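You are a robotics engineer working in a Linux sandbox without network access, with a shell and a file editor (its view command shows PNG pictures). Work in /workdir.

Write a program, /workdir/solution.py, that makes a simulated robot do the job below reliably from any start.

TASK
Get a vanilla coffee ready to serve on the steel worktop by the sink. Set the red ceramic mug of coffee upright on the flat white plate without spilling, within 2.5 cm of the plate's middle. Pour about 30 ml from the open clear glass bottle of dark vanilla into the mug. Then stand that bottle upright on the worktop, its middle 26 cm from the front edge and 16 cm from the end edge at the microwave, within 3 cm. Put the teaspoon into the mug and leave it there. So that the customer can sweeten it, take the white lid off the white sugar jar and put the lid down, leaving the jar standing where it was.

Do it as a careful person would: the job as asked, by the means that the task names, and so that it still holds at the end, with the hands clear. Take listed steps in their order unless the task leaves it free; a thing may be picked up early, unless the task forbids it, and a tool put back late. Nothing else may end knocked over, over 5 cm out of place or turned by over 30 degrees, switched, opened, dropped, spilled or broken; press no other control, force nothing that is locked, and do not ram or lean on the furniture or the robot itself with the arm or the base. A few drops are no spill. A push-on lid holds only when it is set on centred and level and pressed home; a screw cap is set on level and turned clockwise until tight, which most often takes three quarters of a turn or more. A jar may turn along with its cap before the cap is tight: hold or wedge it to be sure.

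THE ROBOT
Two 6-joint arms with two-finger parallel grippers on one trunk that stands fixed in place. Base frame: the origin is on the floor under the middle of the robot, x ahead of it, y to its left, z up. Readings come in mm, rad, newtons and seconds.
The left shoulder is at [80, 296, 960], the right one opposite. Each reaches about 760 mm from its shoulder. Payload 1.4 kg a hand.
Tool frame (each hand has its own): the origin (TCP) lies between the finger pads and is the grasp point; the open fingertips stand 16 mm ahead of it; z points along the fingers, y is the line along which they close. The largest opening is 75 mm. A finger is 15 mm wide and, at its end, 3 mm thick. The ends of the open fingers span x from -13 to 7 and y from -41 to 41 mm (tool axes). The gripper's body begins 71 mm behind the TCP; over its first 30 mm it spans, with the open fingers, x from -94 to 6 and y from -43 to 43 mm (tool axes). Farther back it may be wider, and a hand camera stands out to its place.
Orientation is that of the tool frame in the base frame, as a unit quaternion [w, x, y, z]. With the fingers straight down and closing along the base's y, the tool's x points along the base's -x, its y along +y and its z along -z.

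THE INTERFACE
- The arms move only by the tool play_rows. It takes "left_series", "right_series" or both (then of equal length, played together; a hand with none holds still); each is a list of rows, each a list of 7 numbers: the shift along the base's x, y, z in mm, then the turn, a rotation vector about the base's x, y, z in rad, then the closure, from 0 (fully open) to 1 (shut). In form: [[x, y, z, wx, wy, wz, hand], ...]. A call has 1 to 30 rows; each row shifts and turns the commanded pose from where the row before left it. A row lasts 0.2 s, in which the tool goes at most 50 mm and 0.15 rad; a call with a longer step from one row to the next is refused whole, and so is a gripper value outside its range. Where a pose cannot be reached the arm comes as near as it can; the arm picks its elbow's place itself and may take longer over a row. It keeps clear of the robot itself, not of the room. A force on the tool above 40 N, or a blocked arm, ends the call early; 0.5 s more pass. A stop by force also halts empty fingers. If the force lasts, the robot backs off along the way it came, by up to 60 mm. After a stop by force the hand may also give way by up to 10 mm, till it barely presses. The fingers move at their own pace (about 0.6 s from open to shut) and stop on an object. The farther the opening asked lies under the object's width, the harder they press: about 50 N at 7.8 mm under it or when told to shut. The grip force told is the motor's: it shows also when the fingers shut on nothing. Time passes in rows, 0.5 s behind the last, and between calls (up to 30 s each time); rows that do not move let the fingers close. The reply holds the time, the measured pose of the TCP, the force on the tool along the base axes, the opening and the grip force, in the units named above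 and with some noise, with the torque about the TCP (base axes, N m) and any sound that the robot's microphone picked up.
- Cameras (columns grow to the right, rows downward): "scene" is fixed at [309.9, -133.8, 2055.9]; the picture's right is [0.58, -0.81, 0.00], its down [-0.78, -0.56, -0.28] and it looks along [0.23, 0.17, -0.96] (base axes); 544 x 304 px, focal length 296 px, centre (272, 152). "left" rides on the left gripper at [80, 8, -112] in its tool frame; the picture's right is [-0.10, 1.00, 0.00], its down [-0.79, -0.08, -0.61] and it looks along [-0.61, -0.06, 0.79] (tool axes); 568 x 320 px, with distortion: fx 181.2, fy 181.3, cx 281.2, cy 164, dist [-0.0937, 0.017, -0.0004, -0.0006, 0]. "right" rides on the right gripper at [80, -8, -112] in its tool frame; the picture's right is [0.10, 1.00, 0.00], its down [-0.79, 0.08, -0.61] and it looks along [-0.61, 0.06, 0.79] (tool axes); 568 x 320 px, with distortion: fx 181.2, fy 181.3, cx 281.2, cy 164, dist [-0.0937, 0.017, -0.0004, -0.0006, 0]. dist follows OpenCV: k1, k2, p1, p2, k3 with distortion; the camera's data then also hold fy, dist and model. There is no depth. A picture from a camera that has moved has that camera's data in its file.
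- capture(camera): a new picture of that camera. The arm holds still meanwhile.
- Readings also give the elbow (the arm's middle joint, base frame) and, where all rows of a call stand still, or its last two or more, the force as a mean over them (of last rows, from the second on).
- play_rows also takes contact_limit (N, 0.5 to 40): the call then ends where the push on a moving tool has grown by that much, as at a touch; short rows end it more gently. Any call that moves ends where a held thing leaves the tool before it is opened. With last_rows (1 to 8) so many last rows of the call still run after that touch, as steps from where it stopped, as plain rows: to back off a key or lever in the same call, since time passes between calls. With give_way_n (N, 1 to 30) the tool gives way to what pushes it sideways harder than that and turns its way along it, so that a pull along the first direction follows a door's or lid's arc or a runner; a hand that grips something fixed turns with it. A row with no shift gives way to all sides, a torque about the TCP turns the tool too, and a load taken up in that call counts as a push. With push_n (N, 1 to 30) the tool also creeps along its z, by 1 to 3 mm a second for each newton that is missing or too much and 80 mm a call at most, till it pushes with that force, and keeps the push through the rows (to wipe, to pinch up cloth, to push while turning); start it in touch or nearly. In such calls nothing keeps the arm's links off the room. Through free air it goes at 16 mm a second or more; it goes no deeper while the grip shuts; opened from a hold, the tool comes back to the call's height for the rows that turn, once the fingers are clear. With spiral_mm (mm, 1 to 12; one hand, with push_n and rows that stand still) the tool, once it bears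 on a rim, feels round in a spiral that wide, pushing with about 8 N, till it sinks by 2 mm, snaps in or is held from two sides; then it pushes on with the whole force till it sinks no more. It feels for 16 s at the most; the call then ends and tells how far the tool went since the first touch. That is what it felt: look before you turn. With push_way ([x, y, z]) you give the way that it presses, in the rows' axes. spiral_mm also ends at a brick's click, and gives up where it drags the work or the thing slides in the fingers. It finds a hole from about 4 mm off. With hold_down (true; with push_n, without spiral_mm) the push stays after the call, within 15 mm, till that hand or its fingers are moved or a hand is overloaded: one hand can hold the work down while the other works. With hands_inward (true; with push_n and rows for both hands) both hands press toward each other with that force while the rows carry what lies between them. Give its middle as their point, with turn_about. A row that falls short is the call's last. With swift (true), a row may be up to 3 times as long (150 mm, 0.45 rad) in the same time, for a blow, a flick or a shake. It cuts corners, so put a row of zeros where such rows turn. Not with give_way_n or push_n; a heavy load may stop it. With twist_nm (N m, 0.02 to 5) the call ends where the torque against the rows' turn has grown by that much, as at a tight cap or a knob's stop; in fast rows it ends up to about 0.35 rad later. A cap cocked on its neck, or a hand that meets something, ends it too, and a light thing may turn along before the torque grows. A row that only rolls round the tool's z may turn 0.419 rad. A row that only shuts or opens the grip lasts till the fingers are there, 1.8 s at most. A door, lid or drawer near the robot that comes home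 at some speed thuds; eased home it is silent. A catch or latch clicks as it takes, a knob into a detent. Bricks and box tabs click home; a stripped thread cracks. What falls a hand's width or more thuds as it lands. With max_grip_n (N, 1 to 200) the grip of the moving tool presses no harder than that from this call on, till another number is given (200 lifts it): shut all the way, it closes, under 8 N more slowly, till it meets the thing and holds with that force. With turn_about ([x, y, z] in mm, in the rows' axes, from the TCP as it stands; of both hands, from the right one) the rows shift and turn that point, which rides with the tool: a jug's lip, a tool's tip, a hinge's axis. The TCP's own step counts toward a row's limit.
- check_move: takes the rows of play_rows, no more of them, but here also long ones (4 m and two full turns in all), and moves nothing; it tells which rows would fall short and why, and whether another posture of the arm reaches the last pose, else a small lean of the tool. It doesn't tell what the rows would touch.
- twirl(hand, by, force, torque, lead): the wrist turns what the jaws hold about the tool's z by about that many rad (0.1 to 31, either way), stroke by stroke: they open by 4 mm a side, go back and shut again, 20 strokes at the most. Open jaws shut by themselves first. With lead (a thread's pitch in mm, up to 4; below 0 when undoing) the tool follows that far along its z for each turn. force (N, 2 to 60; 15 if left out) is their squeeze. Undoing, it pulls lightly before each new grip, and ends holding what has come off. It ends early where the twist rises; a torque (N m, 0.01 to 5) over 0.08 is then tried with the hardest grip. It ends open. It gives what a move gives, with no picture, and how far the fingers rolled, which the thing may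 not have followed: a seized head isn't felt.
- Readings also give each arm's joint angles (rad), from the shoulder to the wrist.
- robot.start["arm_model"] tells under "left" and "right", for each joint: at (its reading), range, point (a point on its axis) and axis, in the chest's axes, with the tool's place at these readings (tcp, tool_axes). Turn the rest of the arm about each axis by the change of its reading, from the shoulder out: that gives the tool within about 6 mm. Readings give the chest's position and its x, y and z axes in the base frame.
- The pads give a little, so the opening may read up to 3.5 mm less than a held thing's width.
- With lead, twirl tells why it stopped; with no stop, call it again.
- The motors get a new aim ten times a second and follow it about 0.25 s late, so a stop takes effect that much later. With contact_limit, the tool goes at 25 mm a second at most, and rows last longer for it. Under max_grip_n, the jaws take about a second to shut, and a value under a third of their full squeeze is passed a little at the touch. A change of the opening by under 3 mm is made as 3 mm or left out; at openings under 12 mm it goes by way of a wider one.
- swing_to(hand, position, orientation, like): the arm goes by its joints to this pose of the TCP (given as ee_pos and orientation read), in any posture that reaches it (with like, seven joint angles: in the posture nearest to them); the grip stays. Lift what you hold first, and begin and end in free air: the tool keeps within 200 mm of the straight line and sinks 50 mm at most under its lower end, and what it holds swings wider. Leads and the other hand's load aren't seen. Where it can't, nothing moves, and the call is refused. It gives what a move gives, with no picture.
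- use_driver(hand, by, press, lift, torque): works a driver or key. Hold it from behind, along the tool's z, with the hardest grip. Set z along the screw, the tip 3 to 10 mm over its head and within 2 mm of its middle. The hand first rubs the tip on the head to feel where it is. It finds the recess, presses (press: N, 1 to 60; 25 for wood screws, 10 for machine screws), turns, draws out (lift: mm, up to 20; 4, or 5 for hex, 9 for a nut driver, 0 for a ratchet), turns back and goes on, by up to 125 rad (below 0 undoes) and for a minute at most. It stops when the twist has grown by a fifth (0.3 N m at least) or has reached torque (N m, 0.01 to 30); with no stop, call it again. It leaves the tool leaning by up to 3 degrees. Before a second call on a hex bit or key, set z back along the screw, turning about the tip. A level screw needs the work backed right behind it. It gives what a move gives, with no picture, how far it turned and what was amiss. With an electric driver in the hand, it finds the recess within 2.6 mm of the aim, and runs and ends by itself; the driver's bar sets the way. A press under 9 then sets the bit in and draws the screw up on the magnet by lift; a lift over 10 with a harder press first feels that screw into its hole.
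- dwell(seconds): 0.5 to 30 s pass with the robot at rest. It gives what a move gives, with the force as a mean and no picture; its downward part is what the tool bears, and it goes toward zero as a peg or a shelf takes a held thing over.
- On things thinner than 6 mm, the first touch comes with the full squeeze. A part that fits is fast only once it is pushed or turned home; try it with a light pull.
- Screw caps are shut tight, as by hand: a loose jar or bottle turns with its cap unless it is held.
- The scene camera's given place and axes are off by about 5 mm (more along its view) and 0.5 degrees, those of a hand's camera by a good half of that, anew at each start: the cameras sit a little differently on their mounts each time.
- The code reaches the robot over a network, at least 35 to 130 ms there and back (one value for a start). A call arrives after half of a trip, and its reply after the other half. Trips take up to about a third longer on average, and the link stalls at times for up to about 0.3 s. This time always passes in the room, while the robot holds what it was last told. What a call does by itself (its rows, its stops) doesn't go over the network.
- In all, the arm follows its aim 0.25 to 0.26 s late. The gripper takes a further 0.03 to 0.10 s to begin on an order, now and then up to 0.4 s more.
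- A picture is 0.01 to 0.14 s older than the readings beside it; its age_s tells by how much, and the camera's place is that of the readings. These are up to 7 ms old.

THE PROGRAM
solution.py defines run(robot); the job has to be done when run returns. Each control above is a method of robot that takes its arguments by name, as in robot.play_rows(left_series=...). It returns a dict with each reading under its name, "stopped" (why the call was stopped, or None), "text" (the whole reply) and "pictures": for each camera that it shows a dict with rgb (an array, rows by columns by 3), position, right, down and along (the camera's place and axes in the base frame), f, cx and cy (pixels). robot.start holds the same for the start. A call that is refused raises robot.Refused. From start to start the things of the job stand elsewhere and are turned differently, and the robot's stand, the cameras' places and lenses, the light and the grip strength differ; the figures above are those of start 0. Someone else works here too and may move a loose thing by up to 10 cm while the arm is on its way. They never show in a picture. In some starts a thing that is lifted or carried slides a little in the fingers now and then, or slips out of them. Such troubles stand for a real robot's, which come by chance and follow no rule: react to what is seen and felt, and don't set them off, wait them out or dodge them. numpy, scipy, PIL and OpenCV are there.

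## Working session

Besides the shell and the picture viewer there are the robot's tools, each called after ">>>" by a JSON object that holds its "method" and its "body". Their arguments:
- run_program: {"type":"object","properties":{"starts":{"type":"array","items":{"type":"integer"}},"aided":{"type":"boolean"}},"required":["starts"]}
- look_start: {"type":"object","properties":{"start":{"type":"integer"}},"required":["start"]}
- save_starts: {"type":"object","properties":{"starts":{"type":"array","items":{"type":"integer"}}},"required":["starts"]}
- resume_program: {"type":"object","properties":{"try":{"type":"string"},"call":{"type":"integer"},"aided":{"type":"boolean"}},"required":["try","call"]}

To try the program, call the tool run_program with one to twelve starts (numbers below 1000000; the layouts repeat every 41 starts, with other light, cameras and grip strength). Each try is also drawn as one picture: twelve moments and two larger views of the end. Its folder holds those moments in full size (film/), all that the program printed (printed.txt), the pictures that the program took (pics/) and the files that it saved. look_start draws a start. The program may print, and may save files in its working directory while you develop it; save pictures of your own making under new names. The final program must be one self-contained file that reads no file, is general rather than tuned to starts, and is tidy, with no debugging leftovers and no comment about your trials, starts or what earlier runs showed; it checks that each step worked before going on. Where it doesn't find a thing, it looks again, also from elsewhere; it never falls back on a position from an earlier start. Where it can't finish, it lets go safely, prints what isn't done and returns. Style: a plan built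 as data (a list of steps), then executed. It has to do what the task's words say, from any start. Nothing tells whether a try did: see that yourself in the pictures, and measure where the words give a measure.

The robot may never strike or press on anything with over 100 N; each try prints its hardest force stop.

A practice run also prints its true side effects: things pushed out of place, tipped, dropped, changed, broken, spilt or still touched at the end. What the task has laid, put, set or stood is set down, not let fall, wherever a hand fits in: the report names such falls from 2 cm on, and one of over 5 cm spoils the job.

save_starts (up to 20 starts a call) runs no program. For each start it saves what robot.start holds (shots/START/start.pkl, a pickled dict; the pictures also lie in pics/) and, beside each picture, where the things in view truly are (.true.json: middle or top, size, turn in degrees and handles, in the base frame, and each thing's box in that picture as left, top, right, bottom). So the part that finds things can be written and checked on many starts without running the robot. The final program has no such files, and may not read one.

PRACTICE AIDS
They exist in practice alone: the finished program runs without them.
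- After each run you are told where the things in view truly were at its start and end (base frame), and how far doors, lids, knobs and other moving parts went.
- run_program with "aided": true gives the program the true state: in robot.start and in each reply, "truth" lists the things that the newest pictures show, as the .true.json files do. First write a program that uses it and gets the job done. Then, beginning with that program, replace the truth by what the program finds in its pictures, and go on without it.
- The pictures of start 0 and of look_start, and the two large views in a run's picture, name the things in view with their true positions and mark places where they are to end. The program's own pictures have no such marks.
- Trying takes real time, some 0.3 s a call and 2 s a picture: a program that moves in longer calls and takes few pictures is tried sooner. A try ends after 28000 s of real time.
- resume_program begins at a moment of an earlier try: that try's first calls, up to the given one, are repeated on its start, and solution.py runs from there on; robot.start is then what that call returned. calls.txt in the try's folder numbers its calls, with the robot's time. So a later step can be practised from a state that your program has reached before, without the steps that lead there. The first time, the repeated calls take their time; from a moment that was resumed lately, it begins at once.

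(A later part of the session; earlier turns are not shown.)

```bash
cd /workdir; cat > tbl.py <<'E'
import json,pickle,sys
for s in range(60):
    t={x['name']:x for x in json.load(open(f'shots/{s}/pics/000_scene.true.json'))['things']}
    d=pickle.load(open(f'shots/{s}/start.pkl','rb'))
    o=f'{s:2d} '
    for n in ['mug','side plate','vanilla bottle','teaspoon','sugar jar','brown vanilla cap']:
        if n in t:
            x=t[n]; o+=f"{n[:5]} {x['centre'][0]:.0f},{x['centre'][1]:.0f} y{x['yaw']:.0f} | "
        else: o+=n+' NONE | '
    for n in t:
        if 'worktop' in n: o+=f"{n[:6]} {t[n]['top']} {t[n]['size']} {t[n]['yaw']}"
    print(o)
print()
for s in range(60):
    t={x['name']:x for x in json.load(open(f'shots/{s}/pics/000_scene.true.json'))['things']}
    d=pickle.load(open(f'shots/{s}/start.pkl','rb'))
    print(s,[(n[:8],x.get('size')) for n,x in t.items() if 'worktop' not in n], d['pictures']['scene']['position'], d['chest position'],d['left_ee_pos'])
E
python3 tbl.py
```

```text
 0 mug 494,-123 y90 | side  637,115 y-99 | vanil 742,365 y-108 | teasp 444,26 y35 | sugar 445,156 y-84 | brown 500,430 y90 | left b [662.0, 123.0, 910.0] [747.0, 596.0] -90.0
 1 mug 536,-268 y90 | side  530,-42 y90 | vanil 669,230 y53 | teasp 346,-144 y-101 | sugar 463,185 y46 | brown 450,280 y90 | left b [612.0, -27.0, 910.0] [747.0, 596.0] -90.0
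 2 mug 615,-272 y90 | side  530,-80 y90 | vanil 587,216 y29 | teasp 421,-264 y76 | sugar 499,147 y94 | brown 450,380 y90 | left b [612.0, 73.0, 910.0] [747.0, 596.0] -90.0
 3 mug 562,-299 y90 | side  657,-40 y90 | vanil 778,281 y-95 | teasp 393,-164 y-53 | sugar 597,152 y-42 | brown 500,330 y90 | left b [662.0, 23.0, 910.0] [747.0, 596.0] -90.0
 4 mug 566,-180 y90 | side  680,16 y90 | vanil 765,177 y63 | teasp 534,-10 y-87 | sugar 577,259 y117 | brown 600,430 y90 | left b [762.0, 123.0, 910.0] [747.0, 596.0] -90.0
 5 mug 519,-273 y90 | side  630,-32 y-100 | vanil 603,126 y13 | teasp 426,-104 y-136 | sugar 498,173 y-175 | brown 500,330 y90 | left b [662.0, 23.0, 910.0] [747.0, 596.0] -90.0
 6 mug 679,-395 y90 | side  580,-212 y90 | vanil 749,91 y138 | teasp 402,-156 y146 | sugar 435,44 y-62 | brown 500,130 y90 | left b [662.0, -178.0, 910.0] [747.0, 596.0] -90.0
 7 mug 536,-214 y90 | side  530,-38 y90 | vanil 594,115 y107 | teasp 396,-219 y115 | sugar 400,183 y-19 | brown 450,280 y90 | left b [612.0, -27.0, 910.0] [747.0, 596.0] -90.0
 8 mug 546,-114 y90 | side  705,56 y-90 | vanil 666,362 y-24 | teasp 487,71 y-86 | sugar 564,294 y65 | brown 600,530 y90 | left b [762.0, 223.0, 910.0] [747.0, 596.0] -90.0
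 9 mug 523,-282 y90 | side  611,-90 y90 | vanil 818,141 y18 | teasp 367,-164 y19 | sugar 565,76 y-159 | brown 450,280 y90 | left b [612.0, -27.0, 910.0] [747.0, 596.0] -90.0
10 mug 646,-323 y90 | side  619,-140 y90 | vanil 794,73 y-176 | teasp 463,-331 y-74 | sugar 444,3 y0 | brown 500,230 y90 | left b [662.0, -77.0, 910.0] [747.0, 596.0] -90.0
11 mug 651,-304 y90 | side  561,-45 y85 | vanil 683,111 y-48 | teasp 408,-70 y101 | sugar 493,114 y-103 | brown 500,330 y90 | left b [662.0, 23.0, 910.0] [747.0, 596.0] -90.0
12 mug 666,-299 y90 | side  580,-89 y90 | vanil 601,145 y-30 | teasp 441,-272 y-134 | sugar 505,203 y-70 | brown 500,330 y90 | left b [662.0, 23.0, 910.0] [747.0, 596.0] -90.0
13 mug 681,-295 y90 | side  637,-40 y90 | vanil 682,149 y-133 | teasp 415,-187 y-64 | sugar 448,131 y100 | brown 500,330 y90 | left b [662.0, 23.0, 910.0] [747.0, 596.0] -90.0
14 mug 497,-276 y90 | side  527,-73 y168 | vanil 662,236 y23 | teasp 344,-212 y122 | sugar 468,150 y43 | brown 450,380 y90 | left b [612.0, 73.0, 910.0] [747.0, 596.0] -90.0
15 mug 609,-273 y90 | side  589,-16 y-99 | vanil 709,278 y-72 | teasp 437,24 y93 | sugar 435,246 y-41 | brown 500,330 y90 | left b [662.0, 23.0, 910.0] [747.0, 596.0] -90.0
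16 mug 491,-265 y90 | side  580,-93 y90 | vanil 595,91 y152 | teasp 386,-153 y-114 | sugar 431,-23 y0 | brown 500,330 y90 | left b [662.0, 23.0, 910.0] [747.0, 596.0] -90.0
17 mug 691,-415 y90 | side  597,-229 y-172 | vanil 657,64 y-114 | teasp 435,-330 y107 | sugar 403,-115 y-159 | brown 500,230 y90 | left b [662.0, -77.0, 910.0] [747.0, 596.0] -90.0
18 mug 604,-125 y90 | side  580,64 y90 | vanil 696,383 y141 | teasp 364,8 y-89 | sugar 396,155 y-158 | brown 500,530 y90 | left b [662.0, 223.0, 910.0] [747.0, 596.0] -90.0
19 mug 596,-321 y90 | side  617,-90 y90 | vanil 703,220 y-108 | teasp 398,-165 y-20 | sugar 450,190 y-19 | brown 450,280 y90 | left b [612.0, -27.0, 910.0] [747.0, 596.0] -90.0
20 mug 526,-300 y90 | side  571,-128 y89 | vanil 675,151 y-146 | teasp 436,-241 y95 | sugar 467,48 y102 | brown 500,330 y90 | left b [662.0, 23.0, 910.0] [747.0, 596.0] -90.0
21 mug 653,-315 y90 | side  580,-124 y90 | vanil 709,135 y72 | teasp 423,-257 y-108 | sugar 425,-76 y171 | brown 500,330 y90 | left b [662.0, 23.0, 910.0] [747.0, 596.0] -90.0
22 mug 512,-252 y90 | side  530,-58 y90 | vanil 618,257 y75 | teasp 385,-225 y-96 | sugar 392,162 y179 | brown 450,280 y90 | left b [612.0, -27.0, 910.0] [747.0, 596.0] -90.0
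23 mug 681,-395 y90 | side  561,-190 y90 | vanil 683,29 y158 | teasp 342,-157 y107 | sugar 466,-2 y176 | brown 450,180 y90 | left b [612.0, -128.0, 910.0] [747.0, 596.0] -90.0
24 mug 602,-226 y90 | side  530,-21 y90 | vanil 646,263 y118 | teasp 360,-98 y-115 | sugar 393,203 y68 | brown 450,380 y90 | left b [612.0, 73.0, 910.0] [747.0, 596.0] -90.0
25 mug 471,-434 y90 | side  580,-234 y90 | vanil 773,10 y103 | teasp 420,-294 y-180 | sugar 408,-188 y-166 | brown 500,230 y90 | left b [662.0, -77.0, 910.0] [747.0, 596.0] -90.0
26 mug 600,-300 y90 | side  545,-55 y177 | vanil 541,99 y-137 | teasp 362,-230 y-168 | sugar 379,154 y41 | brown 450,280 y90 | left b [612.0, -27.0, 910.0] [747.0, 596.0] -90.0
27 mug 620,-439 y90 | side  613,-190 y90 | vanil 790,46 y-100 | teasp 395,-260 y150 | sugar 438,-99 y66 | brown 450,180 y90 | left b [612.0, -128.0, 910.0] [747.0, 596.0] -90.0
28 mug 536,-250 y90 | side  530,-5 y90 | vanil 624,274 y-4 | teasp 393,-193 y88 | sugar 395,240 y-111 | brown 450,330 y90 | left b [612.0, 23.0, 910.0] [747.0, 596.0] -90.0
29 mug 533,-275 y90 | side  698,-47 y88 | vanil 662,146 y-17 | teasp 490,-66 y43 | sugar 491,88 y-41 | brown 500,330 y90 | left b [662.0, 23.0, 910.0] [747.0, 596.0] -90.0
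30 mug 659,-382 y90 | side  560,-154 y104 | vanil 757,4 y175 | teasp 377,-171 y-83 | sugar 567,60 y-103 | brown 500,230 y90 | left b [662.0, -77.0, 910.0] [747.0, 596.0] -90.0
31 mug 627,-67 y90 | side  619,160 y90 | vanil 752,462 y177 | teasp 431,52 y22 | sugar 433,228 y-39 | brown 500,530 y90 | left b [662.0, 223.0, 910.0] [747.0, 596.0] -90.0
32 mug 629,-344 y90 | side  616,-124 y-102 | vanil 728,119 y81 | teasp 425,-225 y43 | sugar 436,1 y-80 | brown 500,280 y90 | left b [662.0, -27.0, 910.0] [747.0, 596.0] -90.0
33 mug 498,-357 y90 | side  530,-131 y90 | vanil 574,34 y-179 | teasp 321,-169 y-82 | sugar 472,77 y-139 | brown 450,280 y90 | left b [612.0, -27.0, 910.0] [747.0, 596.0] -90.0
34 mug 583,-290 y90 | side  445,15 y86 | vanil 680,203 y-18 | teasp 414,-237 y-163 | sugar 467,198 y-17 | brown 450,280 y90 | left b [612.0, -27.0, 910.0] [747.0, 596.0] -90.0
35 mug 645,-270 y90 | side  530,-62 y90 | vanil 708,183 y-28 | teasp 363,-223 y21 | sugar 508,168 y-145 | brown 450,380 y90 | left b [612.0, 73.0, 910.0] [747.0, 596.0] -90.0
36 mug 548,-308 y90 | side  526,-78 y-72 | vanil 647,142 y165 | teasp 337,-147 y-77 | sugar 389,105 y-22 | brown 450,280 y90 | left b [612.0, -27.0, 910.0] [747.0, 596.0] -90.0
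37 mug 709,-411 y90 | side  679,-240 y90 | vanil 747,-34 y-76 | teasp 562,-418 y-43 | sugar 504,-140 y-88 | brown 500,130 y90 | left b [662.0, -178.0, 910.0] [747.0, 596.0] -90.0
38 mug 478,-103 y90 | side  618,110 y90 | vanil 804,303 y37 | teasp 360,119 y-148 | sugar 428,214 y4 | brown 450,480 y90 | left b [612.0, 173.0, 910.0] [747.0, 596.0] -90.0
39 mug 526,-313 y90 | side  580,-83 y90 | vanil 630,169 y-44 | teasp 437,-156 y-96 | sugar 395,166 y128 | brown 500,330 y90 | left b [662.0, 23.0, 910.0] [747.0, 596.0] -90.0
40 mug 633,-239 y90 | side  618,-40 y90 | vanil 638,240 y119 | teasp 353,-160 y-174 | sugar 400,176 y-86 | brown 450,330 y90 | left b [612.0, 23.0, 910.0] [747.0, 596.0] -90.0
41 mug 494,-123 y90 | side  637,115 y-99 | vanil 742,365 y-108 | teasp 444,26 y35 | sugar 445,156 y-84 | brown 500,430 y90 | left b [662.0, 123.0, 910.0] [747.0, 596.0] -90.0
42 mug 536,-268 y90 | side  530,-42 y90 | vanil 669,230 y53 | teasp 346,-144 y-101 | sugar 463,185 y46 | brown 450,280 y90 | left b [612.0, -27.0, 910.0] [747.0, 596.0] -90.0
43 mug 615,-272 y90 | side  530,-80 y90 | vanil 587,216 y29 | teasp 421,-264 y76 | sugar 499,147 y94 | brown 450,380 y90 | left b [612.0, 73.0, 910.0] [747.0, 596.0] -90.0
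44 mug 562,-299 y90 | side  657,-40 y90 | vanil 778,281 y-95 | teasp 393,-164 y-53 | sugar 597,152 y-42 | brown 500,330 y90 | left b [662.0, 23.0, 910.0] [747.0, 596.0] -90.0
45 mug 566,-180 y90 | side  680,16 y90 | vanil 765,177 y63 | teasp 534,-10 y-87 | sugar 577,259 y117 | brown 600,430 y90 | left b [762.0, 123.0, 910.0] [747.0, 596.0] -90.0
46 mug 519,-273 y90 | side  630,-32 y-100 | vanil 603,126 y13 | teasp 426,-104 y-136 | sugar 498,173 y-175 | brown 500,330 y90 | left b [662.0, 23.0, 910.0] [747.0, 596.0] -90.0
47 mug 679,-395 y90 | side  580,-212 y90 | vanil 749,91 y138 | teasp 402,-156 y146 | sugar 435,44 y-62 | brown 500,130 y90 | left b [662.0, -178.0, 910.0] [747.0, 596.0] -90.0
48 mug 536,-214 y90 | side  530,-38 y90 | vanil 594,115 y107 | teasp 396,-219 y115 | sugar 400,183 y-19 | brown 450,280 y90 | left b [612.0, -27.0, 910.0] [747.0, 596.0] -90.0
49 mug 546,-114 y90 | side  705,56 y-90 | vanil 666,362 y-24 | teasp 487,71 y-86 | sugar 564,294 y65 | brown 600,530 y90 | left b [762.0, 223.0, 910.0] [747.0, 596.0] -90.0
50 mug 523,-282 y90 | side  611,-90 y90 | vanil 818,141 y18 | teasp 367,-164 y19 | sugar 565,76 y-159 | brown 450,280 y90 | left b [612.0, -27.0, 910.0] [747.0, 596.0] -90.0
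51 mug 646,-323 y90 | side  619,-140 y90 | vanil 794,73 y-176 | teasp 463,-331 y-74 | sugar 444,3 y0 | brown 500,230 y90 | left b [662.0, -77.0, 910.0] [747.0, 596.0] -90.0
52 mug 651,-304 y90 | side  561,-45 y85 | vanil 683,111 y-48 | teasp 408,-70 y101 | sugar 493,114 y-103 | brown 500,330 y90 | left b [662.0, 23.0, 910.0] [747.0, 596.0] -90.0
53 mug 666,-299 y90 | side  580,-89 y90 | vanil 601,145 y-30 | teasp 441,-272 y-134 | sugar 505,203 y-70 | brown 500,330 y90 | left b [662.0, 23.0, 910.0] [747.0, 596.0] -90.0
54 mug 681,-295 y90 | side  637,-40 y90 | vanil 682,149 y-133 | teasp 415,-187 y-64 | sugar 448,131 y100 | brown 500,330 y90 | left b [662.0, 23.0, 910.0] [747.0, 596.0] -90.0
55 mug 497,-276 y90 | side  527,-73 y168 | vanil 662,236 y23 | teasp 344,-212 y122 | sugar 468,150 y43 | brown 450,380 y90 | left b [612.0, 73.0, 910.0] [747.0, 596.0] -90.0
56 mug 609,-273 y90 | side  589,-16 y-99 | vanil 709,278 y-72 | teasp 437,24 y93 | sugar 435,246 y-41 | brown 500,330 y90 | left b [662.0, 23.0, 910.0] [747.0, 596.0] -90.0
57 mug 491,-265 y90 | side  580,-93 y90 | vanil 595,91 y152 | teasp 386,-153 y-114 | sugar 431,-23 y0 | brown 500,330 y90 | left b [662.0, 23.0, 910.0] [747.0, 596.0] -90.0
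58 mug 691,-415 y90 | side  597,-229 y-172 | vanil 657,64 y-114 | teasp 435,-330 y107 | sugar 403,-115 y-159 | brown 500,230 y90 | left b [662.0, -77.0, 910.0] [747.0, 596.0] -90.0
59 mug 604,-125 y90 | side  580,64 y90 | vanil 696,383 y141 | teasp 364,8 y-89 | sugar 396,155 y-158 | brown 500,530 y90 | left b [662.0, 223.0, 910.0] [747.0, 596.0] -90.0

0 [('mug', [116.0, 78.0, 95.0]), ('side pla', [200.0, 197.0, 20.0]), ('vanilla ', [50.0, 50.0, 154.0]), ('teaspoon', [140.0, 29.0, 14.0]), ('sugar ja', [64.0, 64.0, 135.0]), ('white su', [67.0, 67.0, 31.0]), ('brown va', [29.0, 29.0, 16.0]), ('back cou', None)] [ 309.9 -133.8 2055.9] [0.1, 0.0, 960.2] [299.1, 245.9, 884.5]
1 [('mug', [116.0, 78.0, 95.0]), ('side pla', [200.0, 197.0, 20.0]), ('vanilla ', [50.0, 50.0, 154.0]), ('teaspoon', [140.0, 29.0, 14.0]), ('sugar ja', [64.0, 64.0, 135.0]), ('brown va', [29.0, 29.0, 16.0]), ('white su', [67.0, 67.0, 31.0]), ('microwav', None), ('microwav', None)] [ 350.7 -359.3 2031.9] [-0.1, 0.1, 960.0] [305.2, 302.6, 1033.0]
2 [('mug', [116.0, 78.0, 95.0]), ('side pla', [200.0, 197.0, 20.0]), ('vanilla ', [50.0, 50.0, 154.0]), ('teaspoon', [140.0, 29.0, 14.0]), ('sugar ja', [64.0, 64.0, 135.0]), ('brown va', [29.0, 29.0, 16.0]), ('white su', [67.0, 67.0, 31.0]), ('microwav', None), ('microwav', None)] [ 469.   171.9 2119.6] [0.0, -0.2, 960.1] [306.0, 300.1, 1033.3]
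3 [('mug', [116.0, 78.0, 95.0]), ('side pla', [200.0, 197.0, 20.0]), ('vanilla ', [50.0, 50.0, 154.0]), ('teaspoon', [140.0, 29.0, 14.0]), ('sugar ja', [64.0, 64.0, 135.0]), ('brown va', [29.0, 29.0, 16.0]), ('white su', [67.0, 67.0, 31.0]), ('microwav', None), ('microwav', None), ('back cou', None)] [ 691.5  293.5 2051.1] [-0.0, -0.1, 959.9] [299.5, 246.5, 885.3]
4 [('mug', [116.0, 78.0, 95.0]), ('side pla', [200.0, 197.0, 20.0]), ('vanilla ', [50.0, 50.0, 154.0]), ('teaspoon', [140.0, 29.0, 14.0]), ('sugar ja', [64.0, 64.0, 135.0]), ('brown va', [29.0, 29.0, 16.0]), ('white su', [67.0, 67.0, 31.0]), ('back cou', None), ('microwav', None)] [ 784.   274.3 2085.4] [-0.0, -0.1, 960.1] [397.3, 302.7, 885.1]
5 [('mug', [116.0, 78.0, 95.0]), ('side pla', [200.0, 197.0, 20.0]), ('vanilla ', [50.0, 50.0, 154.0]), ('teaspoon', [140.0, 29.0, 14.0]), ('sugar ja', [64.0, 64.0, 135.0]), ('brown va', [29.0, 29.0, 16.0]), ('white su', [67.0, 67.0, 31.0]), ('microwav', None), ('microwav', None), ('back cou', None)] [ 441.1 -308.8 2107.8] [0.1, -0.1, 960.0] [302.4, 300.4, 886.8]
6 [('mug', [116.0, 78.0, 95.0]), ('side pla', [200.0, 197.0, 20.0]), ('vanilla ', [50.0, 50.0, 154.0]), ('teaspoon', [140.0, 29.0, 14.0]), ('sugar ja', [64.0, 64.0, 135.0]), ('brown va', [29.0, 29.0, 16.0]), ('white su', [67.0, 67.0, 31.0]), ('microwav', None), ('back cou', None)] [ 587.1  104.5 2138.5] [0.1, -0.2, 960.0] [305.5, 302.0, 884.1]
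7 [('mug', [116.0, 78.0, 95.0]), ('side pla', [200.0, 197.0, 20.0]), ('vanilla ', [50.0, 50.0, 154.0]), ('teaspoon', [140.0, 29.0, 14.0]), ('sugar ja', [64.0, 64.0, 135.0]), ('white su', [67.0, 67.0, 31.0]), ('brown va', [29.0, 29.0, 16.0]), ('microwav', None), ('microwav', None)] [ 495.5  200.3 2090.4] [0.1, 0.1, 960.0] [306.1, 302.7, 1033.4]
8 [('mug', [116.0, 78.0, 95.0]), ('side pla', [200.0, 197.0, 20.0]), ('vanilla ', [50.0, 50.0, 154.0]), ('teaspoon', [140.0, 29.0, 14.0]), ('sugar ja', [64.0, 64.0, 135.0]), ('white su', [67.0, 67.0, 31.0]), ('brown va', [29.0, 29.0, 16.0]), ('back cou', None)] [ 686.3  388.4 2105.4] [0.0, -0.0, 959.9] [306.6, 297.8, 886.0]
9 [('mug', [116.0, 78.0, 95.0]), ('side pla', [200.0, 197.0, 20.0]), ('vanilla ', [50.0, 50.0, 154.0]), ('teaspoon', [140.0, 29.0, 14.0]), ('sugar ja', [64.0, 64.0, 135.0]), ('brown va', [29.0, 29.0, 16.0]), ('microwav', None), ('microwav', None), ('white su', [67.0, 67.0, 31.0])] [ 393.6 -390.9 2030.6] [0.0, -0.1, 960.0] [309.1, 302.9, 1033.2]
10 [('mug', [116.0, 78.0, 95.0]), ('side pla', [200.0, 197.0, 20.0]), ('vanilla ', [50.0, 50.0, 154.0]), ('teaspoon', [140.0, 29.0, 14.0]), ('sugar ja', [64.0, 64.0, 135.0]), ('brown va', [29.0, 29.0, 16.0]), ('microwav', None), ('white su', [67.0, 67.0, 31.0]), ('microwav', None), ('back cou', None)] [ 655.9  -17.2 2121. ] [-0.0, 0.1, 960.1] [299.7, 244.5, 885.0]
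11 [('mug', [116.0, 78.0, 95.0]), ('side pla', [200.0, 197.0, 20.0]), ('vanilla ', [50.0, 50.0, 154.0]), ('teaspoon', [140.0, 29.0, 14.0]), ('sugar ja', [64.0, 64.0, 135.0]), ('brown va', [29.0, 29.0, 16.0]), ('white su', [67.0, 67.0, 31.0]), ('microwav', None), ('back cou', None)] [ 645.   204.9 2089.1] [-0.1, -0.0, 960.0] [300.5, 245.9, 884.8]
12 [('mug', [116.0, 78.0, 95.0]), ('side pla', [200.0, 197.0, 20.0]), ('vanilla ', [50.0, 50.0, 154.0]), ('teaspoon', [140.0, 29.0, 14.0]), ('sugar ja', [64.0, 64.0, 135.0]), ('brown va', [29.0, 29.0, 16.0]), ('white su', [67.0, 67.0, 31.0]), ('microwav', None), ('back cou', None)] [ 743.3  157.9 2086.7] [0.0, 0.3, 960.2] [300.2, 246.4, 884.7]
< truncated lines 75-79 >
...brown va', [29.0, 29.0, 16.0]), ('white su', [67.0, 67.0, 31.0]), ('microwav', None), ('back cou', None)] [ 664.2  -24.8 2123.2] [0.1, 0.2, 960.1] [302.9, 245.2, 886.6]
18 [('mug', [116.0, 78.0, 95.0]), ('side pla', [200.0, 197.0, 20.0]), ('vanilla ', [50.0, 50.0, 154.0]), ('teaspoon', [140.0, 29.0, 14.0]), ('sugar ja', [64.0, 64.0, 135.0]), ('brown va', [29.0, 29.0, 16.0]), ('white su', [67.0, 67.0, 31.0]), ('back cou', None), ('plug', [68.0, 68.0, 27.0]), ('microwav', None), ('left bac', None)] [ 602.5  321.1 2048.5] [-0.0, 0.1, 959.9] [292.8, 378.5, 884.8]
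19 [('mug', [116.0, 78.0, 95.0]), ('side pla', [200.0, 197.0, 20.0]), ('vanilla ', [50.0, 50.0, 154.0]), ('teaspoon', [140.0, 29.0, 14.0]), ('sugar ja', [64.0, 64.0, 135.0]), ('white su', [67.0, 67.0, 31.0]), ('brown va', [29.0, 29.0, 16.0]), ('microwav', None), ('microwav', None)] [ 626.9  189.1 2075.9] [0.2, 0.1, 960.0] [305.7, 302.3, 1032.9]
20 [('mug', [116.0, 78.0, 95.0]), ('side pla', [200.0, 197.0, 20.0]), ('vanilla ', [50.0, 50.0, 154.0]), ('teaspoon', [140.0, 29.0, 14.0]), ('sugar ja', [64.0, 64.0, 135.0]), ('brown va', [29.0, 29.0, 16.0]), ('white su', [67.0, 67.0, 31.0]), ('microwav', None), ('microwav', None), ('back cou', None)] [ 263.3  241.  2036. ] [-0.0, -0.2, 960.0] [299.8, 244.6, 884.5]
21 [('mug', [116.0, 78.0, 95.0]), ('side pla', [200.0, 197.0, 20.0]), ('vanilla ', [50.0, 50.0, 154.0]), ('teaspoon', [140.0, 29.0, 14.0]), ('sugar ja', [64.0, 64.0, 135.0]), ('brown va', [29.0, 29.0, 16.0]), ('white su', [67.0, 67.0, 31.0]), ('microwav', None), ('microwav', None), ('back cou', None)] [ 723.    40.8 2113.4] [-0.0, 0.1, 960.0] [299.6, 243.9, 885.1]
22 [('mug', [116.0, 78.0, 95.0]), ('side pla', [200.0, 197.0, 20.0]), ('vanilla ', [50.0, 50.0, 154.0]), ('teaspoon', [140.0, 29.0, 14.0]), ('sugar ja', [64.0, 64.0, 135.0]), ('white su', [67.0, 67.0, 31.0]), ('brown va', [29.0, 29.0, 16.0]), ('microwav', None), ('microwav', None)] [ 532.8  332.9 2047.5] [0.2, 0.0, 960.1] [305.3, 302.7, 1033.3]
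23 [('mug', [116.0, 78.0, 95.0]), ('side pla', [200.0, 197.0, 20.0]), ('vanilla ', [50.0, 50.0, 154.0]), ('teaspoon', [140.0, 29.0, 14.0]), ('sugar ja', [64.0, 64.0, 135.0]), ('brown va', [29.0, 29.0, 16.0]), ('white su', [67.0, 67.0, 31.0]), ('microwav', None)] [ 597.    69.8 2122.9] [0.1, 0.0, 959.8] [306.3, 299.2, 1033.1]
24 [('mug', [116.0, 78.0, 95.0]), ('side pla', [200.0, 197.0, 20.0]), ('vanilla ', [50.0, 50.0, 154.0]), ('teaspoon', [140.0, 29.0, 14.0]), ('sugar ja', [64.0, 64.0, 135.0]), ('white su', [67.0, 67.0, 31.0]), ('brown va', [29.0, 29.0, 16.0]), ('microwav', None), ('microwav', None)] [ 423.2 -376.6 2045.4] [-0.0, -0.2, 960.0] [306.5, 300.1, 1033.3]
25 [('mug', [116.0, 78.0, 95.0]), ('side pla', [200.0, 197.0, 20.0]), ('vanilla ', [50.0, 50.0, 154.0]), ('teaspoon', [140.0, 29.0, 14.0]), ('sugar ja', [64.0, 64.0, 135.0]), ('brown va', [29.0, 29.0, 16.0]), ('microwav', None), ('microwav', None)] [ 685.7  -94.2 2163.3] [0.1, -0.1, 960.0] [299.0, 245.7, 885.0]
26 [('mug', [116.0, 78.0, 95.0]), ('side pla', [200.0, 197.0, 20.0]), ('vanilla ', [50.0, 50.0, 154.0]), ('teaspoon', [140.0, 29.0, 14.0]), ('sugar ja', [64.0, 64.0, 135.0]), ('white su', [67.0, 67.0, 31.0]), ('brown va', [29.0, 29.0, 16.0]), ('microwav', None), ('microwav', None)] [ 511.5  133.4 2107.4] [0.1, -0.1, 960.0] [307.1, 302.2, 1033.1]
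27 [('mug', [116.0, 78.0, 95.0]), ('side pla', [200.0, 197.0, 20.0]), ('vanilla ', [50.0, 50.0, 154.0]), ('teaspoon', [140.0, 29.0, 14.0]), ('sugar ja', [64.0, 64.0, 135.0]), ('microwav', None), ('microwav', None), ('brown va', [29.0, 29.0, 16.0]), ('microwav', None), ('white su', [67.0, 67.0, 31.0])] [ 269.5 -229.9 2096.6] [-0.0, -0.0, 960.0] [306.0, 302.2, 1033.6]
28 [('mug', [116.0, 78.0, 95.0]), ('side pla', [200.0, 197.0, 20.0]), ('vanilla ', [50.0, 50.0, 154.0]), ('teaspoon', [140.0, 29.0, 14.0]), ('sugar ja', [64.0, 64.0, 135.0]), ('white su', [67.0, 67.0, 31.0]), ('brown va', [29.0, 29.0, 16.0]), ('microwav', None), ('microwav', None)] [ 497.3  189.4 2083.7] [0.0, 0.0, 959.9] [305.6, 300.5, 1032.6]
29 [('mug', [116.0, 78.0, 95.0]), ('side pla', [200.0, 197.0, 20.0]), ('vanilla ', [50.0, 50.0, 154.0]), ('teaspoon', [140.0, 29.0, 14.0]), ('sugar ja', [64.0, 64.0, 135.0]), ('brown va', [29.0, 29.0, 16.0]), ('white su', [67.0, 67.0, 31.0]), ('microwav', None), ('microwav', None), ('back cou', None)] [ 642.1   93.  2109. ] [-0.1, 0.1, 960.1] [305.2, 300.1, 886.9]
30 [('mug', [116.0, 78.0, 95.0]), ('side pla', [200.0, 197.0, 20.0]), ('vanilla ', [50.0, 50.0, 154.0]), ('teaspoon', [140.0, 29.0, 14.0]), ('sugar ja', [64.0, 64.0, 135.0]), ('brown va', [29.0, 29.0, 16.0]), ('microwav', None), ('white su', [67.0, 67.0, 31.0]), ('back cou', None)] [ 527.6  217.2 2045.2] [-0.1, 0.2, 960.1] [300.2, 243.6, 885.1]
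31 [('mug', [116.0, 78.0, 95.0]), ('side pla', [200.0, 197.0, 20.0]), ('vanilla ', [50.0, 50.0, 154.0]), ('teaspoon', [140.0, 29.0, 14.0]), ('sugar ja', [64.0, 64.0, 135.0]), ('white su', [67.0, 67.0, 31.0]), ('brown va', [29.0, 29.0, 16.0]), ('back cou', None), ('plug', [68.0, 68.0, 27.0]), ('left bac', None)] [ 412.3  -74.4 2047.4] [0.1, -0.1, 959.9] [302.9, 302.4, 888.6]
32 [('mug', [116.0, 78.0, 95.0]), ('side pla', [200.0, 197.0, 20.0]), ('vanilla ', [50.0, 50.0, 154.0]), ('teaspoon', [140.0, 29.0, 14.0]), ('sugar ja', [64.0, 64.0, 135.0]), ('brown va', [29.0, 29.0, 16.0]), ('microwav', None), ('white su', [67.0, 67.0, 31.0])] [ 713.8  164.2 2100.9] [0.0, -0.0, 960.0] [303.4, 301.7, 885.7]
33 [('mug', [116.0, 78.0, 95.0]), ('side pla', [200.0, 197.0, 20.0]), ('vanilla ', [50.0, 50.0, 154.0]), ('teaspoon', [140.0, 29.0, 14.0]), ('sugar ja', [64.0, 64.0, 135.0]), ('brown va', [29.0, 29.0, 16.0]), ('microwav', None), ('microwav', None), ('white su', [67.0, 67.0, 31.0])] [ 535.8   81.6 2088.5] [-0.1, 0.0, 959.8] [309.1, 300.8, 1033.3]
34 [('mug', [116.0, 78.0, 95.0]), ('side pla', [200.0, 197.0, 20.0]), ('vanilla ', [50.0, 50.0, 154.0]), ('teaspoon', [140.0, 29.0, 14.0]), ('sugar ja', [64.0, 64.0, 135.0]), ('brown va', [29.0, 29.0, 16.0]), ('white su', [67.0, 67.0, 31.0]), ('microwav', None), ('microwav', None)] [ 415.3 -378.5 2035.8] [0.1, -0.1, 960.1] [304.8, 299.6, 1032.5]
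35 [('mug', [116.0, 78.0, 95.0]), ('side pla', [200.0, 197.0, 20.0]), ('vanilla ', [50.0, 50.0, 154.0]), ('teaspoon', [140.0, 29.0, 14.0]), ('sugar ja', [64.0, 64.0, 135.0]), ('brown va', [29.0, 29.0, 16.0]), ('white su', [67.0, 67.0, 31.0]), ('microwav', None), ('microwav', None)] [ 228.1  164.4 2066.2] [0.2, -0.1, 960.0] [305.8, 299.9, 1033.1]
36 [('mug', [116.0, 78.0, 95.0]), ('side pla', [200.0, 197.0, 20.0]), ('vanilla ', [50.0, 50.0, 154.0]), ('teaspoon', [140.0, 29.0, 14.0]), ('sugar ja', [64.0, 64.0, 135.0]), ('brown va', [29.0, 29.0, 16.0]), ('white su', [67.0, 67.0, 31.0]), ('microwav', None), ('microwav', None)] [ 523.2  133.5 2107.7] [-0.0, -0.0, 960.1] [305.6, 302.9, 1032.9]
37 [('mug', [116.0, 78.0, 95.0]), ('side pla', [200.0, 197.0, 20.0]), ('vanilla ', [50.0, 50.0, 154.0]), ('teaspoon', [140.0, 29.0, 14.0]), ('sugar ja', [64.0, 64.0, 135.0]), ('microwav', None), ('brown va', [29.0, 29.0, 16.0]), ('microwav', None), ('white su', [67.0, 67.0, 31.0]), ('microwav', None), ('back cou', None)] [ 270.6 -283.9 2067.3] [-0.2, 0.1, 960.1] [308.0, 300.0, 884.1]
38 [('mug', [116.0, 78.0, 95.0]), ('side pla', [200.0, 197.0, 20.0]), ('vanilla ', [50.0, 50.0, 154.0]), ('teaspoon', [140.0, 29.0, 14.0]), ('sugar ja', [64.0, 64.0, 135.0]), ('white su', [67.0, 67.0, 31.0]), ('brown va', [29.0, 29.0, 16.0]), ('microwav', None), ('microwav', None)] [ 540.8  191.3 2160.4] [0.0, -0.2, 960.0] [305.5, 300.9, 1033.0]
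39 [('mug', [116.0, 78.0, 95.0]), ('side pla', [200.0, 197.0, 20.0]), ('vanilla ', [50.0, 50.0, 154.0]), ('teaspoon', [140.0, 29.0, 14.0]), ('sugar ja', [64.0, 64.0, 135.0]), ('brown va', [29.0, 29.0, 16.0]), ('white su', [67.0, 67.0, 31.0]), ('microwav', None)] [ 733.9  282.  2057.3] [-0.1, -0.1, 960.0] [292.4, 375.8, 885.1]
40 [('mug', [116.0, 78.0, 95.0]), ('side pla', [200.0, 197.0, 20.0]), ('vanilla ', [50.0, 50.0, 154.0]), ('teaspoon', [140.0, 29.0, 14.0]), ('sugar ja', [64.0, 64.0, 135.0]), ('white su', [67.0, 67.0, 31.0]), ('brown va', [29.0, 29.0, 16.0]), ('microwav', None), ('microwav', None)] [ 653.3  261.3 2056.5] [-0.2, -0.0, 960.0] [305.7, 300.4, 1032.7]
41 [('mug', [116.0, 78.0, 95.0]), ('side pla', [200.0, 197.0, 20.0]), ('vanilla ', [50.0, 50.0, 154.0]), ('teaspoon', [140.0, 29.0, 14.0]), ('sugar ja', [64.0, 64.0, 135.0]), ('white su', [67.0, 67.0, 31.0]), ('brown va', [29.0, 29.0, 16.0]), ('back cou', None)] [ 709.1  438.2 2067.4] [-0.0, 0.1, 959.9] [299.4, 245.4, 884.5]
42 [('mug', [116.0, 78.0, 95.0]), ('side pla', [200.0, 197.0, 20.0]), ('vanilla ', [50.0, 50.0, 154.0]), ('teaspoon', [140.0, 29.0, 14.0]), ('sugar ja', [64.0, 64.0, 135.0]), ('brown va', [29.0, 29.0, 16.0]), ('white su', [67.0, 67.0, 31.0]), ('microwav', None), ('microwav', None)] [ 435.9 -433.1 2020. ] [0.0, -0.0, 960.0] [305.4, 302.6, 1033.3]
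43 [('mug', [116.0, 78.0, 95.0]), ('side pla', [200.0, 197.0, 20.0]), ('vanilla ', [50.0, 50.0, 154.0]), ('teaspoon', [140.0, 29.0, 14.0]), ('sugar ja', [64.0, 64.0, 135.0]), ('brown va', [29.0, 29.0, 16.0]), ('white su', [67.0, 67.0, 31.0]), ('microwav', None), ('microwav', None)] [ 666.6   67.3 2133.7] [-0.0, 0.1, 959.7] [305.6, 302.3, 1033.1]
44 [('mug', [116.0, 78.0, 95.0]), ('side pla', [200.0, 197.0, 20.0]), ('vanilla ', [50.0, 50.0, 154.0]), ('teaspoon', [140.0, 29.0, 14.0]), ('sugar ja', [64.0, 64.0, 135.0]), ('brown va', [29.0, 29.0, 16.0]), ('white su', [67.0, 67.0, 31.0]), ('microwav', None), ('microwav', None), ('back cou', None)] [ 462.2 -307.2 2021.2] [-0.0, -0.1, 959.9] [298.3, 244.9, 884.5]
45 [('mug', [116.0, 78.0, 95.0]), ('side pla', [200.0, 197.0, 20.0]), ('vanilla ', [50.0, 50.0, 154.0]), ('teaspoon', [140.0, 29.0, 14.0]), ('sugar ja', [64.0, 64.0, 135.0]), ('brown va', [29.0, 29.0, 16.0]), ('white su', [67.0, 67.0, 31.0]), ('back cou', None), ('microwav', None), ('microwav', None)] [ 746.3  193.8 2097.8] [0.0, -0.2, 960.2] [397.3, 300.9, 885.3]
46 [('mug', [116.0, 78.0, 95.0]), ('side pla', [200.0, 197.0, 20.0]), ('vanilla ', [50.0, 50.0, 154.0]), ('teaspoon', [140.0, 29.0, 14.0]), ('sugar ja', [64.0, 64.0, 135.0]), ('brown va', [29.0, 29.0, 16.0]), ('white su', [67.0, 67.0, 31.0]), ('microwav', None), ('microwav', None), ('back cou', None)] [ 639.7   34.6 2154.4] [-0.2, 0.1, 959.9] [303.9, 298.6, 890.7]
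47 [('mug', [116.0, 78.0, 95.0]), ('side pla', [200.0, 197.0, 20.0]), ('vanilla ', [50.0, 50.0, 154.0]), ('teaspoon', [140.0, 29.0, 14.0]), ('sugar ja', [64.0, 64.0, 135.0]), ('microwav', None), ('brown va', [29.0, 29.0, 16.0]), ('microwav', None), ('white su', [67.0, 67.0, 31.0]), ('microwav', None), ('back cou', None)] [ 621.6   -9.8 2156.6] [-0.2, -0.0, 960.0] [306.2, 302.0, 884.8]
48 [('mug', [116.0, 78.0, 95.0]), ('side pla', [200.0, 197.0, 20.0]), ('vanilla ', [50.0, 50.0, 154.0]), ('teaspoon', [140.0, 29.0, 14.0]), ('sugar ja', [64.0, 64.0, 135.0]), ('white su', [67.0, 67.0, 31.0]), ('brown va', [29.0, 29.0, 16.0]), ('microwav', None), ('microwav', None)] [ 553.   221.2 2084.3] [0.0, 0.1, 959.9] [306.4, 302.2, 1033.6]
49 [('mug', [116.0, 78.0, 95.0]), ('side pla', [200.0, 197.0, 20.0]), ('vanilla ', [50.0, 50.0, 154.0]), ('teaspoon', [140.0, 29.0, 14.0]), ('sugar ja', [64.0, 64.0, 135.0]), ('white su', [67.0, 67.0, 31.0]), ('brown va', [29.0, 29.0, 16.0]), ('back cou', None)] [ 798.8  260.3 2119.7] [0.0, 0.1, 960.1] [306.9, 300.3, 885.2]
50 [('mug', [116.0, 78.0, 95.0]), ('side pla', [200.0, 197.0, 20.0]), ('vanilla ', [50.0, 50.0, 154.0]), ('teaspoon', [140.0, 29.0, 14.0]), ('sugar ja', [64.0, 64.0, 135.0]), ('brown va', [29.0, 29.0, 16.0]), ('microwav', None), ('microwav', None), ('white su', [67.0, 67.0, 31.0])] [ 359.1 -146.9 2076.7] [0.1, 0.1, 960.0] [309.1, 301.7, 1032.9]
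51 [('mug', [116.0, 78.0, 95.0]), ('side pla', [200.0, 197.0, 20.0]), ('vanilla ', [50.0, 50.0, 154.0]), ('teaspoon', [140.0, 29.0, 14.0]), ('sugar ja', [64.0, 64.0, 135.0]), ('brown va', [29.0, 29.0, 16.0]), ('microwav', None), ('white su', [67.0, 67.0, 31.0]), ('microwav', None), ('back cou', None)] [ 645.9   31.6 2117.6] [-0.1, 0.1, 960.1] [299.5, 244.3, 884.9]
52 [('mug', [116.0, 78.0, 95.0]), ('side pla', [200.0, 197.0, 20.0]), ('vanilla ', [50.0, 50.0, 154.0]), ('teaspoon', [140.0, 29.0, 14.0]), ('sugar ja', [64.0, 64.0, 135.0]), ('brown va', [29.0, 29.0, 16.0]), ('white su', [67.0, 67.0, 31.0]), ('microwav', None), ('back cou', None)] [ 560.2  312.  2062.6] [-0.1, 0.1, 960.0] [300.0, 243.5, 885.3]
53 [('mug', [116.0, 78.0, 95.0]), ('side pla', [200.0, 197.0, 20.0]), ('vanilla ', [50.0, 50.0, 154.0]), ('teaspoon', [140.0, 29.0, 14.0]), ('sugar ja', [64.0, 64.0, 135.0]), ('brown va', [29.0, 29.0, 16.0]), ('white su', [67.0, 67.0, 31.0]), ('microwav', None), ('back cou', None)] [ 537.1  236.8 2079. ] [-0.2, 0.2, 959.9] [300.7, 246.5, 885.0]
54 [('mug', [116.0, 78.0, 95.0]), ('side pla', [200.0, 197.0, 20.0]), ('vanilla ', [50.0, 50.0, 154.0]), ('teaspoon', [140.0, 29.0, 14.0]), ('sugar ja', [64.0, 64.0, 135.0]), ('brown va', [29.0, 29.0, 16.0]), ('white su', [67.0, 67.0, 31.0]), ('microwav', None), ('back cou', None)] [ 636.4  157.7 2115.1] [0.1, -0.0, 959.9] [298.8, 245.1, 885.1]
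55 [('mug', [116.0, 78.0, 95.0]), ('side pla', [200.0, 197.0, 20.0]), ('vanilla ', [50.0, 50.0, 154.0]), ('teaspoon', [140.0, 29.0, 14.0]), ('sugar ja', [64.0, 64.0, 135.0]), ('brown va', [29.0, 29.0, 16.0]), ('white su', [67.0, 67.0, 31.0]), ('microwav', None), ('microwav', None)] [ 558.6  154.7 2120.5] [-0.1, -0.0, 960.0] [306.0, 300.4, 1032.9]
56 [('mug', [116.0, 78.0, 95.0]), ('side pla', [200.0, 197.0, 20.0]), ('vanilla ', [50.0, 50.0, 154.0]), ('teaspoon', [140.0, 29.0, 14.0]), ('sugar ja', [64.0, 64.0, 135.0]), ('brown va', [29.0, 29.0, 16.0]), ('white su', [67.0, 67.0, 31.0]), ('microwav', None), ('microwav', None)] [ 316.4 -246.9 2060.7] [-0.0, -0.0, 960.0] [295.3, 379.1, 885.9]
57 [('mug', [116.0, 78.0, 95.0]), ('side pla', [200.0, 197.0, 20.0]), ('vanilla ', [50.0, 50.0, 154.0]), ('teaspoon', [140.0, 29.0, 14.0]), ('sugar ja', [64.0, 64.0, 135.0]), ('brown va', [29.0, 29.0, 16.0]), ('white su', [67.0, 67.0, 31.0]), ('microwav', None), ('back cou', None)] [ 556.8  174.1 2108.3] [0.1, -0.0, 960.0] [301.5, 243.4, 886.0]
58 [('mug', [116.0, 78.0, 95.0]), ('side pla', [200.0, 197.0, 20.0]), ('vanilla ', [50.0, 50.0, 154.0]), ('teaspoon', [140.0, 29.0, 14.0]), ('sugar ja', [64.0, 64.0, 135.0]), ('brown va', [29.0, 29.0, 16.0]), ('white su', [67.0, 67.0, 31.0]), ('microwav', None), ('back cou', None)] [ 526.1   -8.6 2126.6] [0.1, 0.2, 960.1] [303.6, 245.3, 887.1]
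59 [('mug', [116.0, 78.0, 95.0]), ('side pla', [200.0, 197.0, 20.0]), ('vanilla ', [50.0, 50.0, 154.0]), ('teaspoon', [140.0, 29.0, 14.0]), ('sugar ja', [64.0, 64.0, 135.0]), ('brown va', [29.0, 29.0, 16.0]), ('white su', [67.0, 67.0, 31.0]), ('back cou', None), ('microwav', None), ('left bac', None)] [ 752.   269.1 2037.1] [-0.2, -0.1, 960.1] [293.0, 376.1, 883.4]
```

```bash
cd /workdir; mkdir -p v; cat > mont.py <<'E'
import cv2,numpy as np,pickle,sys
def mont(ims,cols,labels=None):
    h=max(i.shape[0] for i in ims); w=max(i.shape[1] for i in ims)
    rows=(len(ims)+cols-1)//cols
    out=np.zeros((rows*h,cols*w,3),np.uint8)
    for k,i in enumerate(ims):
        r,c=divmod(k,cols); out[r*h:r*h+i.shape[0],c*w:c*w+i.shape[1]]=i
        if labels: cv2.putText(out,str(labels[k]),(c*w+4,r*h+16),0,0.5,(0,255,255),1)
    return out
if __name__=='__main__':
    for g in range(3):
        ss=list(range(g*12,g*12+12))
        ims=[pickle.load(open(f'shots/{s}/start.pkl','rb'))['pictures']['scene']['rgb'][:,:,::-1] for s in ss]
        cv2.imwrite(f'v/m{g}.png',mont(ims,3,ss))
    im=pickle.load(open(f'shots/0/start.pkl','rb'))['pictures']['scene']['rgb'][:,:,::-1]
    cv2.imwrite('v/s0.png',cv2.resize(im,None,fx=3,fy=3,interpolation=cv2.INTER_CUBIC))
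E
python3 mont.py; cat shots/1/pics/000_scene.true.json
```

```text
{"time_s": 0.0, "things": [{"name": "mug", "centre": [536.0, -268.0, 957.0], "size": [116.0, 78.0, 95.0], "yaw": 90.0, "tilt": 0, "foot_top_z": [910.0, 1005.0], "handles": [[536.0, -214.0, 965.0]], "box": [296, 211, 327, 248]}, {"name": "side plate", "centre": [530.0, -42.0, 920.0], "size": [200.0, 197.0, 20.0], "yaw": 90.0, "tilt": 0, "foot_top_z": [910.0, 930.0], "box": [235, 144, 296, 202]}, {"name": "vanilla bottle", "centre": [669.0, 230.0, 987.0], "size": [50.0, 50.0, 154.0], "yaw": 53.0, "tilt": 0, "foot_top_z": [910.0, 1064.0], "box": [250, 66, 265, 99]}, {"name": "left back counter worktop", "top": [612.0, -27.0, 910.0], "size": [747.0, 596.0], "yaw": -90.0}, {"name": "teaspoon", "centre": [346.0, -144.0, 917.0], "size": [140.0, 29.0, 14.0], "yaw": -101.0, "tilt": 0, "foot_top_z": [910.0, 924.0], "handles": [[350.0, -125.0, 917.0]], "box": [225, 210, 243, 252]}, {"name": "sugar jar", "centre": [463.0, 185.0, 978.0], "size": [64.0, 64.0, 135.0], "yaw": 46.0, "tilt": 0, "foot_top_z": [910.0, 1045.0], "box": [203, 120, 223, 139]}, {"name": "brown vanilla cap", "centre": [450.0, 280.0, 918.0], "size": [29.0, 29.0, 16.0], "yaw": 90.0, "tilt": 0, "foot_top_z": [910.0, 926.0], "box": [193, 107, 198, 116]}, {"name": "white sugar lid", "centre": [463.0, 185.0, 1044.0], "size": [67.0, 67.0, 31.0], "yaw": 46.0, "tilt": 0, "foot_top_z": [1029.0, 1060.0], "box": [197, 102, 220, 125]}, {"name": "microwave power dial", "centre": [480.0, 497.0, 1045.0], "handles": [[480.0, 497.0, 1045.0]], "moves": "turns", "axis": [1.0, 0.0, 0.0], "pivot": [494.0, 497.0, 1045.0], "now": 180.0, "shut_open": [0.0, 180.0], "box": [161, 35, 174, 48]}, {"name": "microwave timer dial", "centre": [480.0, 497.0, 948.0], "handles": [[480.0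, 497.0, 948.0]], "moves": "turns", "axis": [1.0, 0.0, 0.0], "pivot": [494.0, 497.0, 948.0], "now": 0.0, "shut_open": [0.0, 300.0], "box": [169, 53, 181, 65]}]}
```

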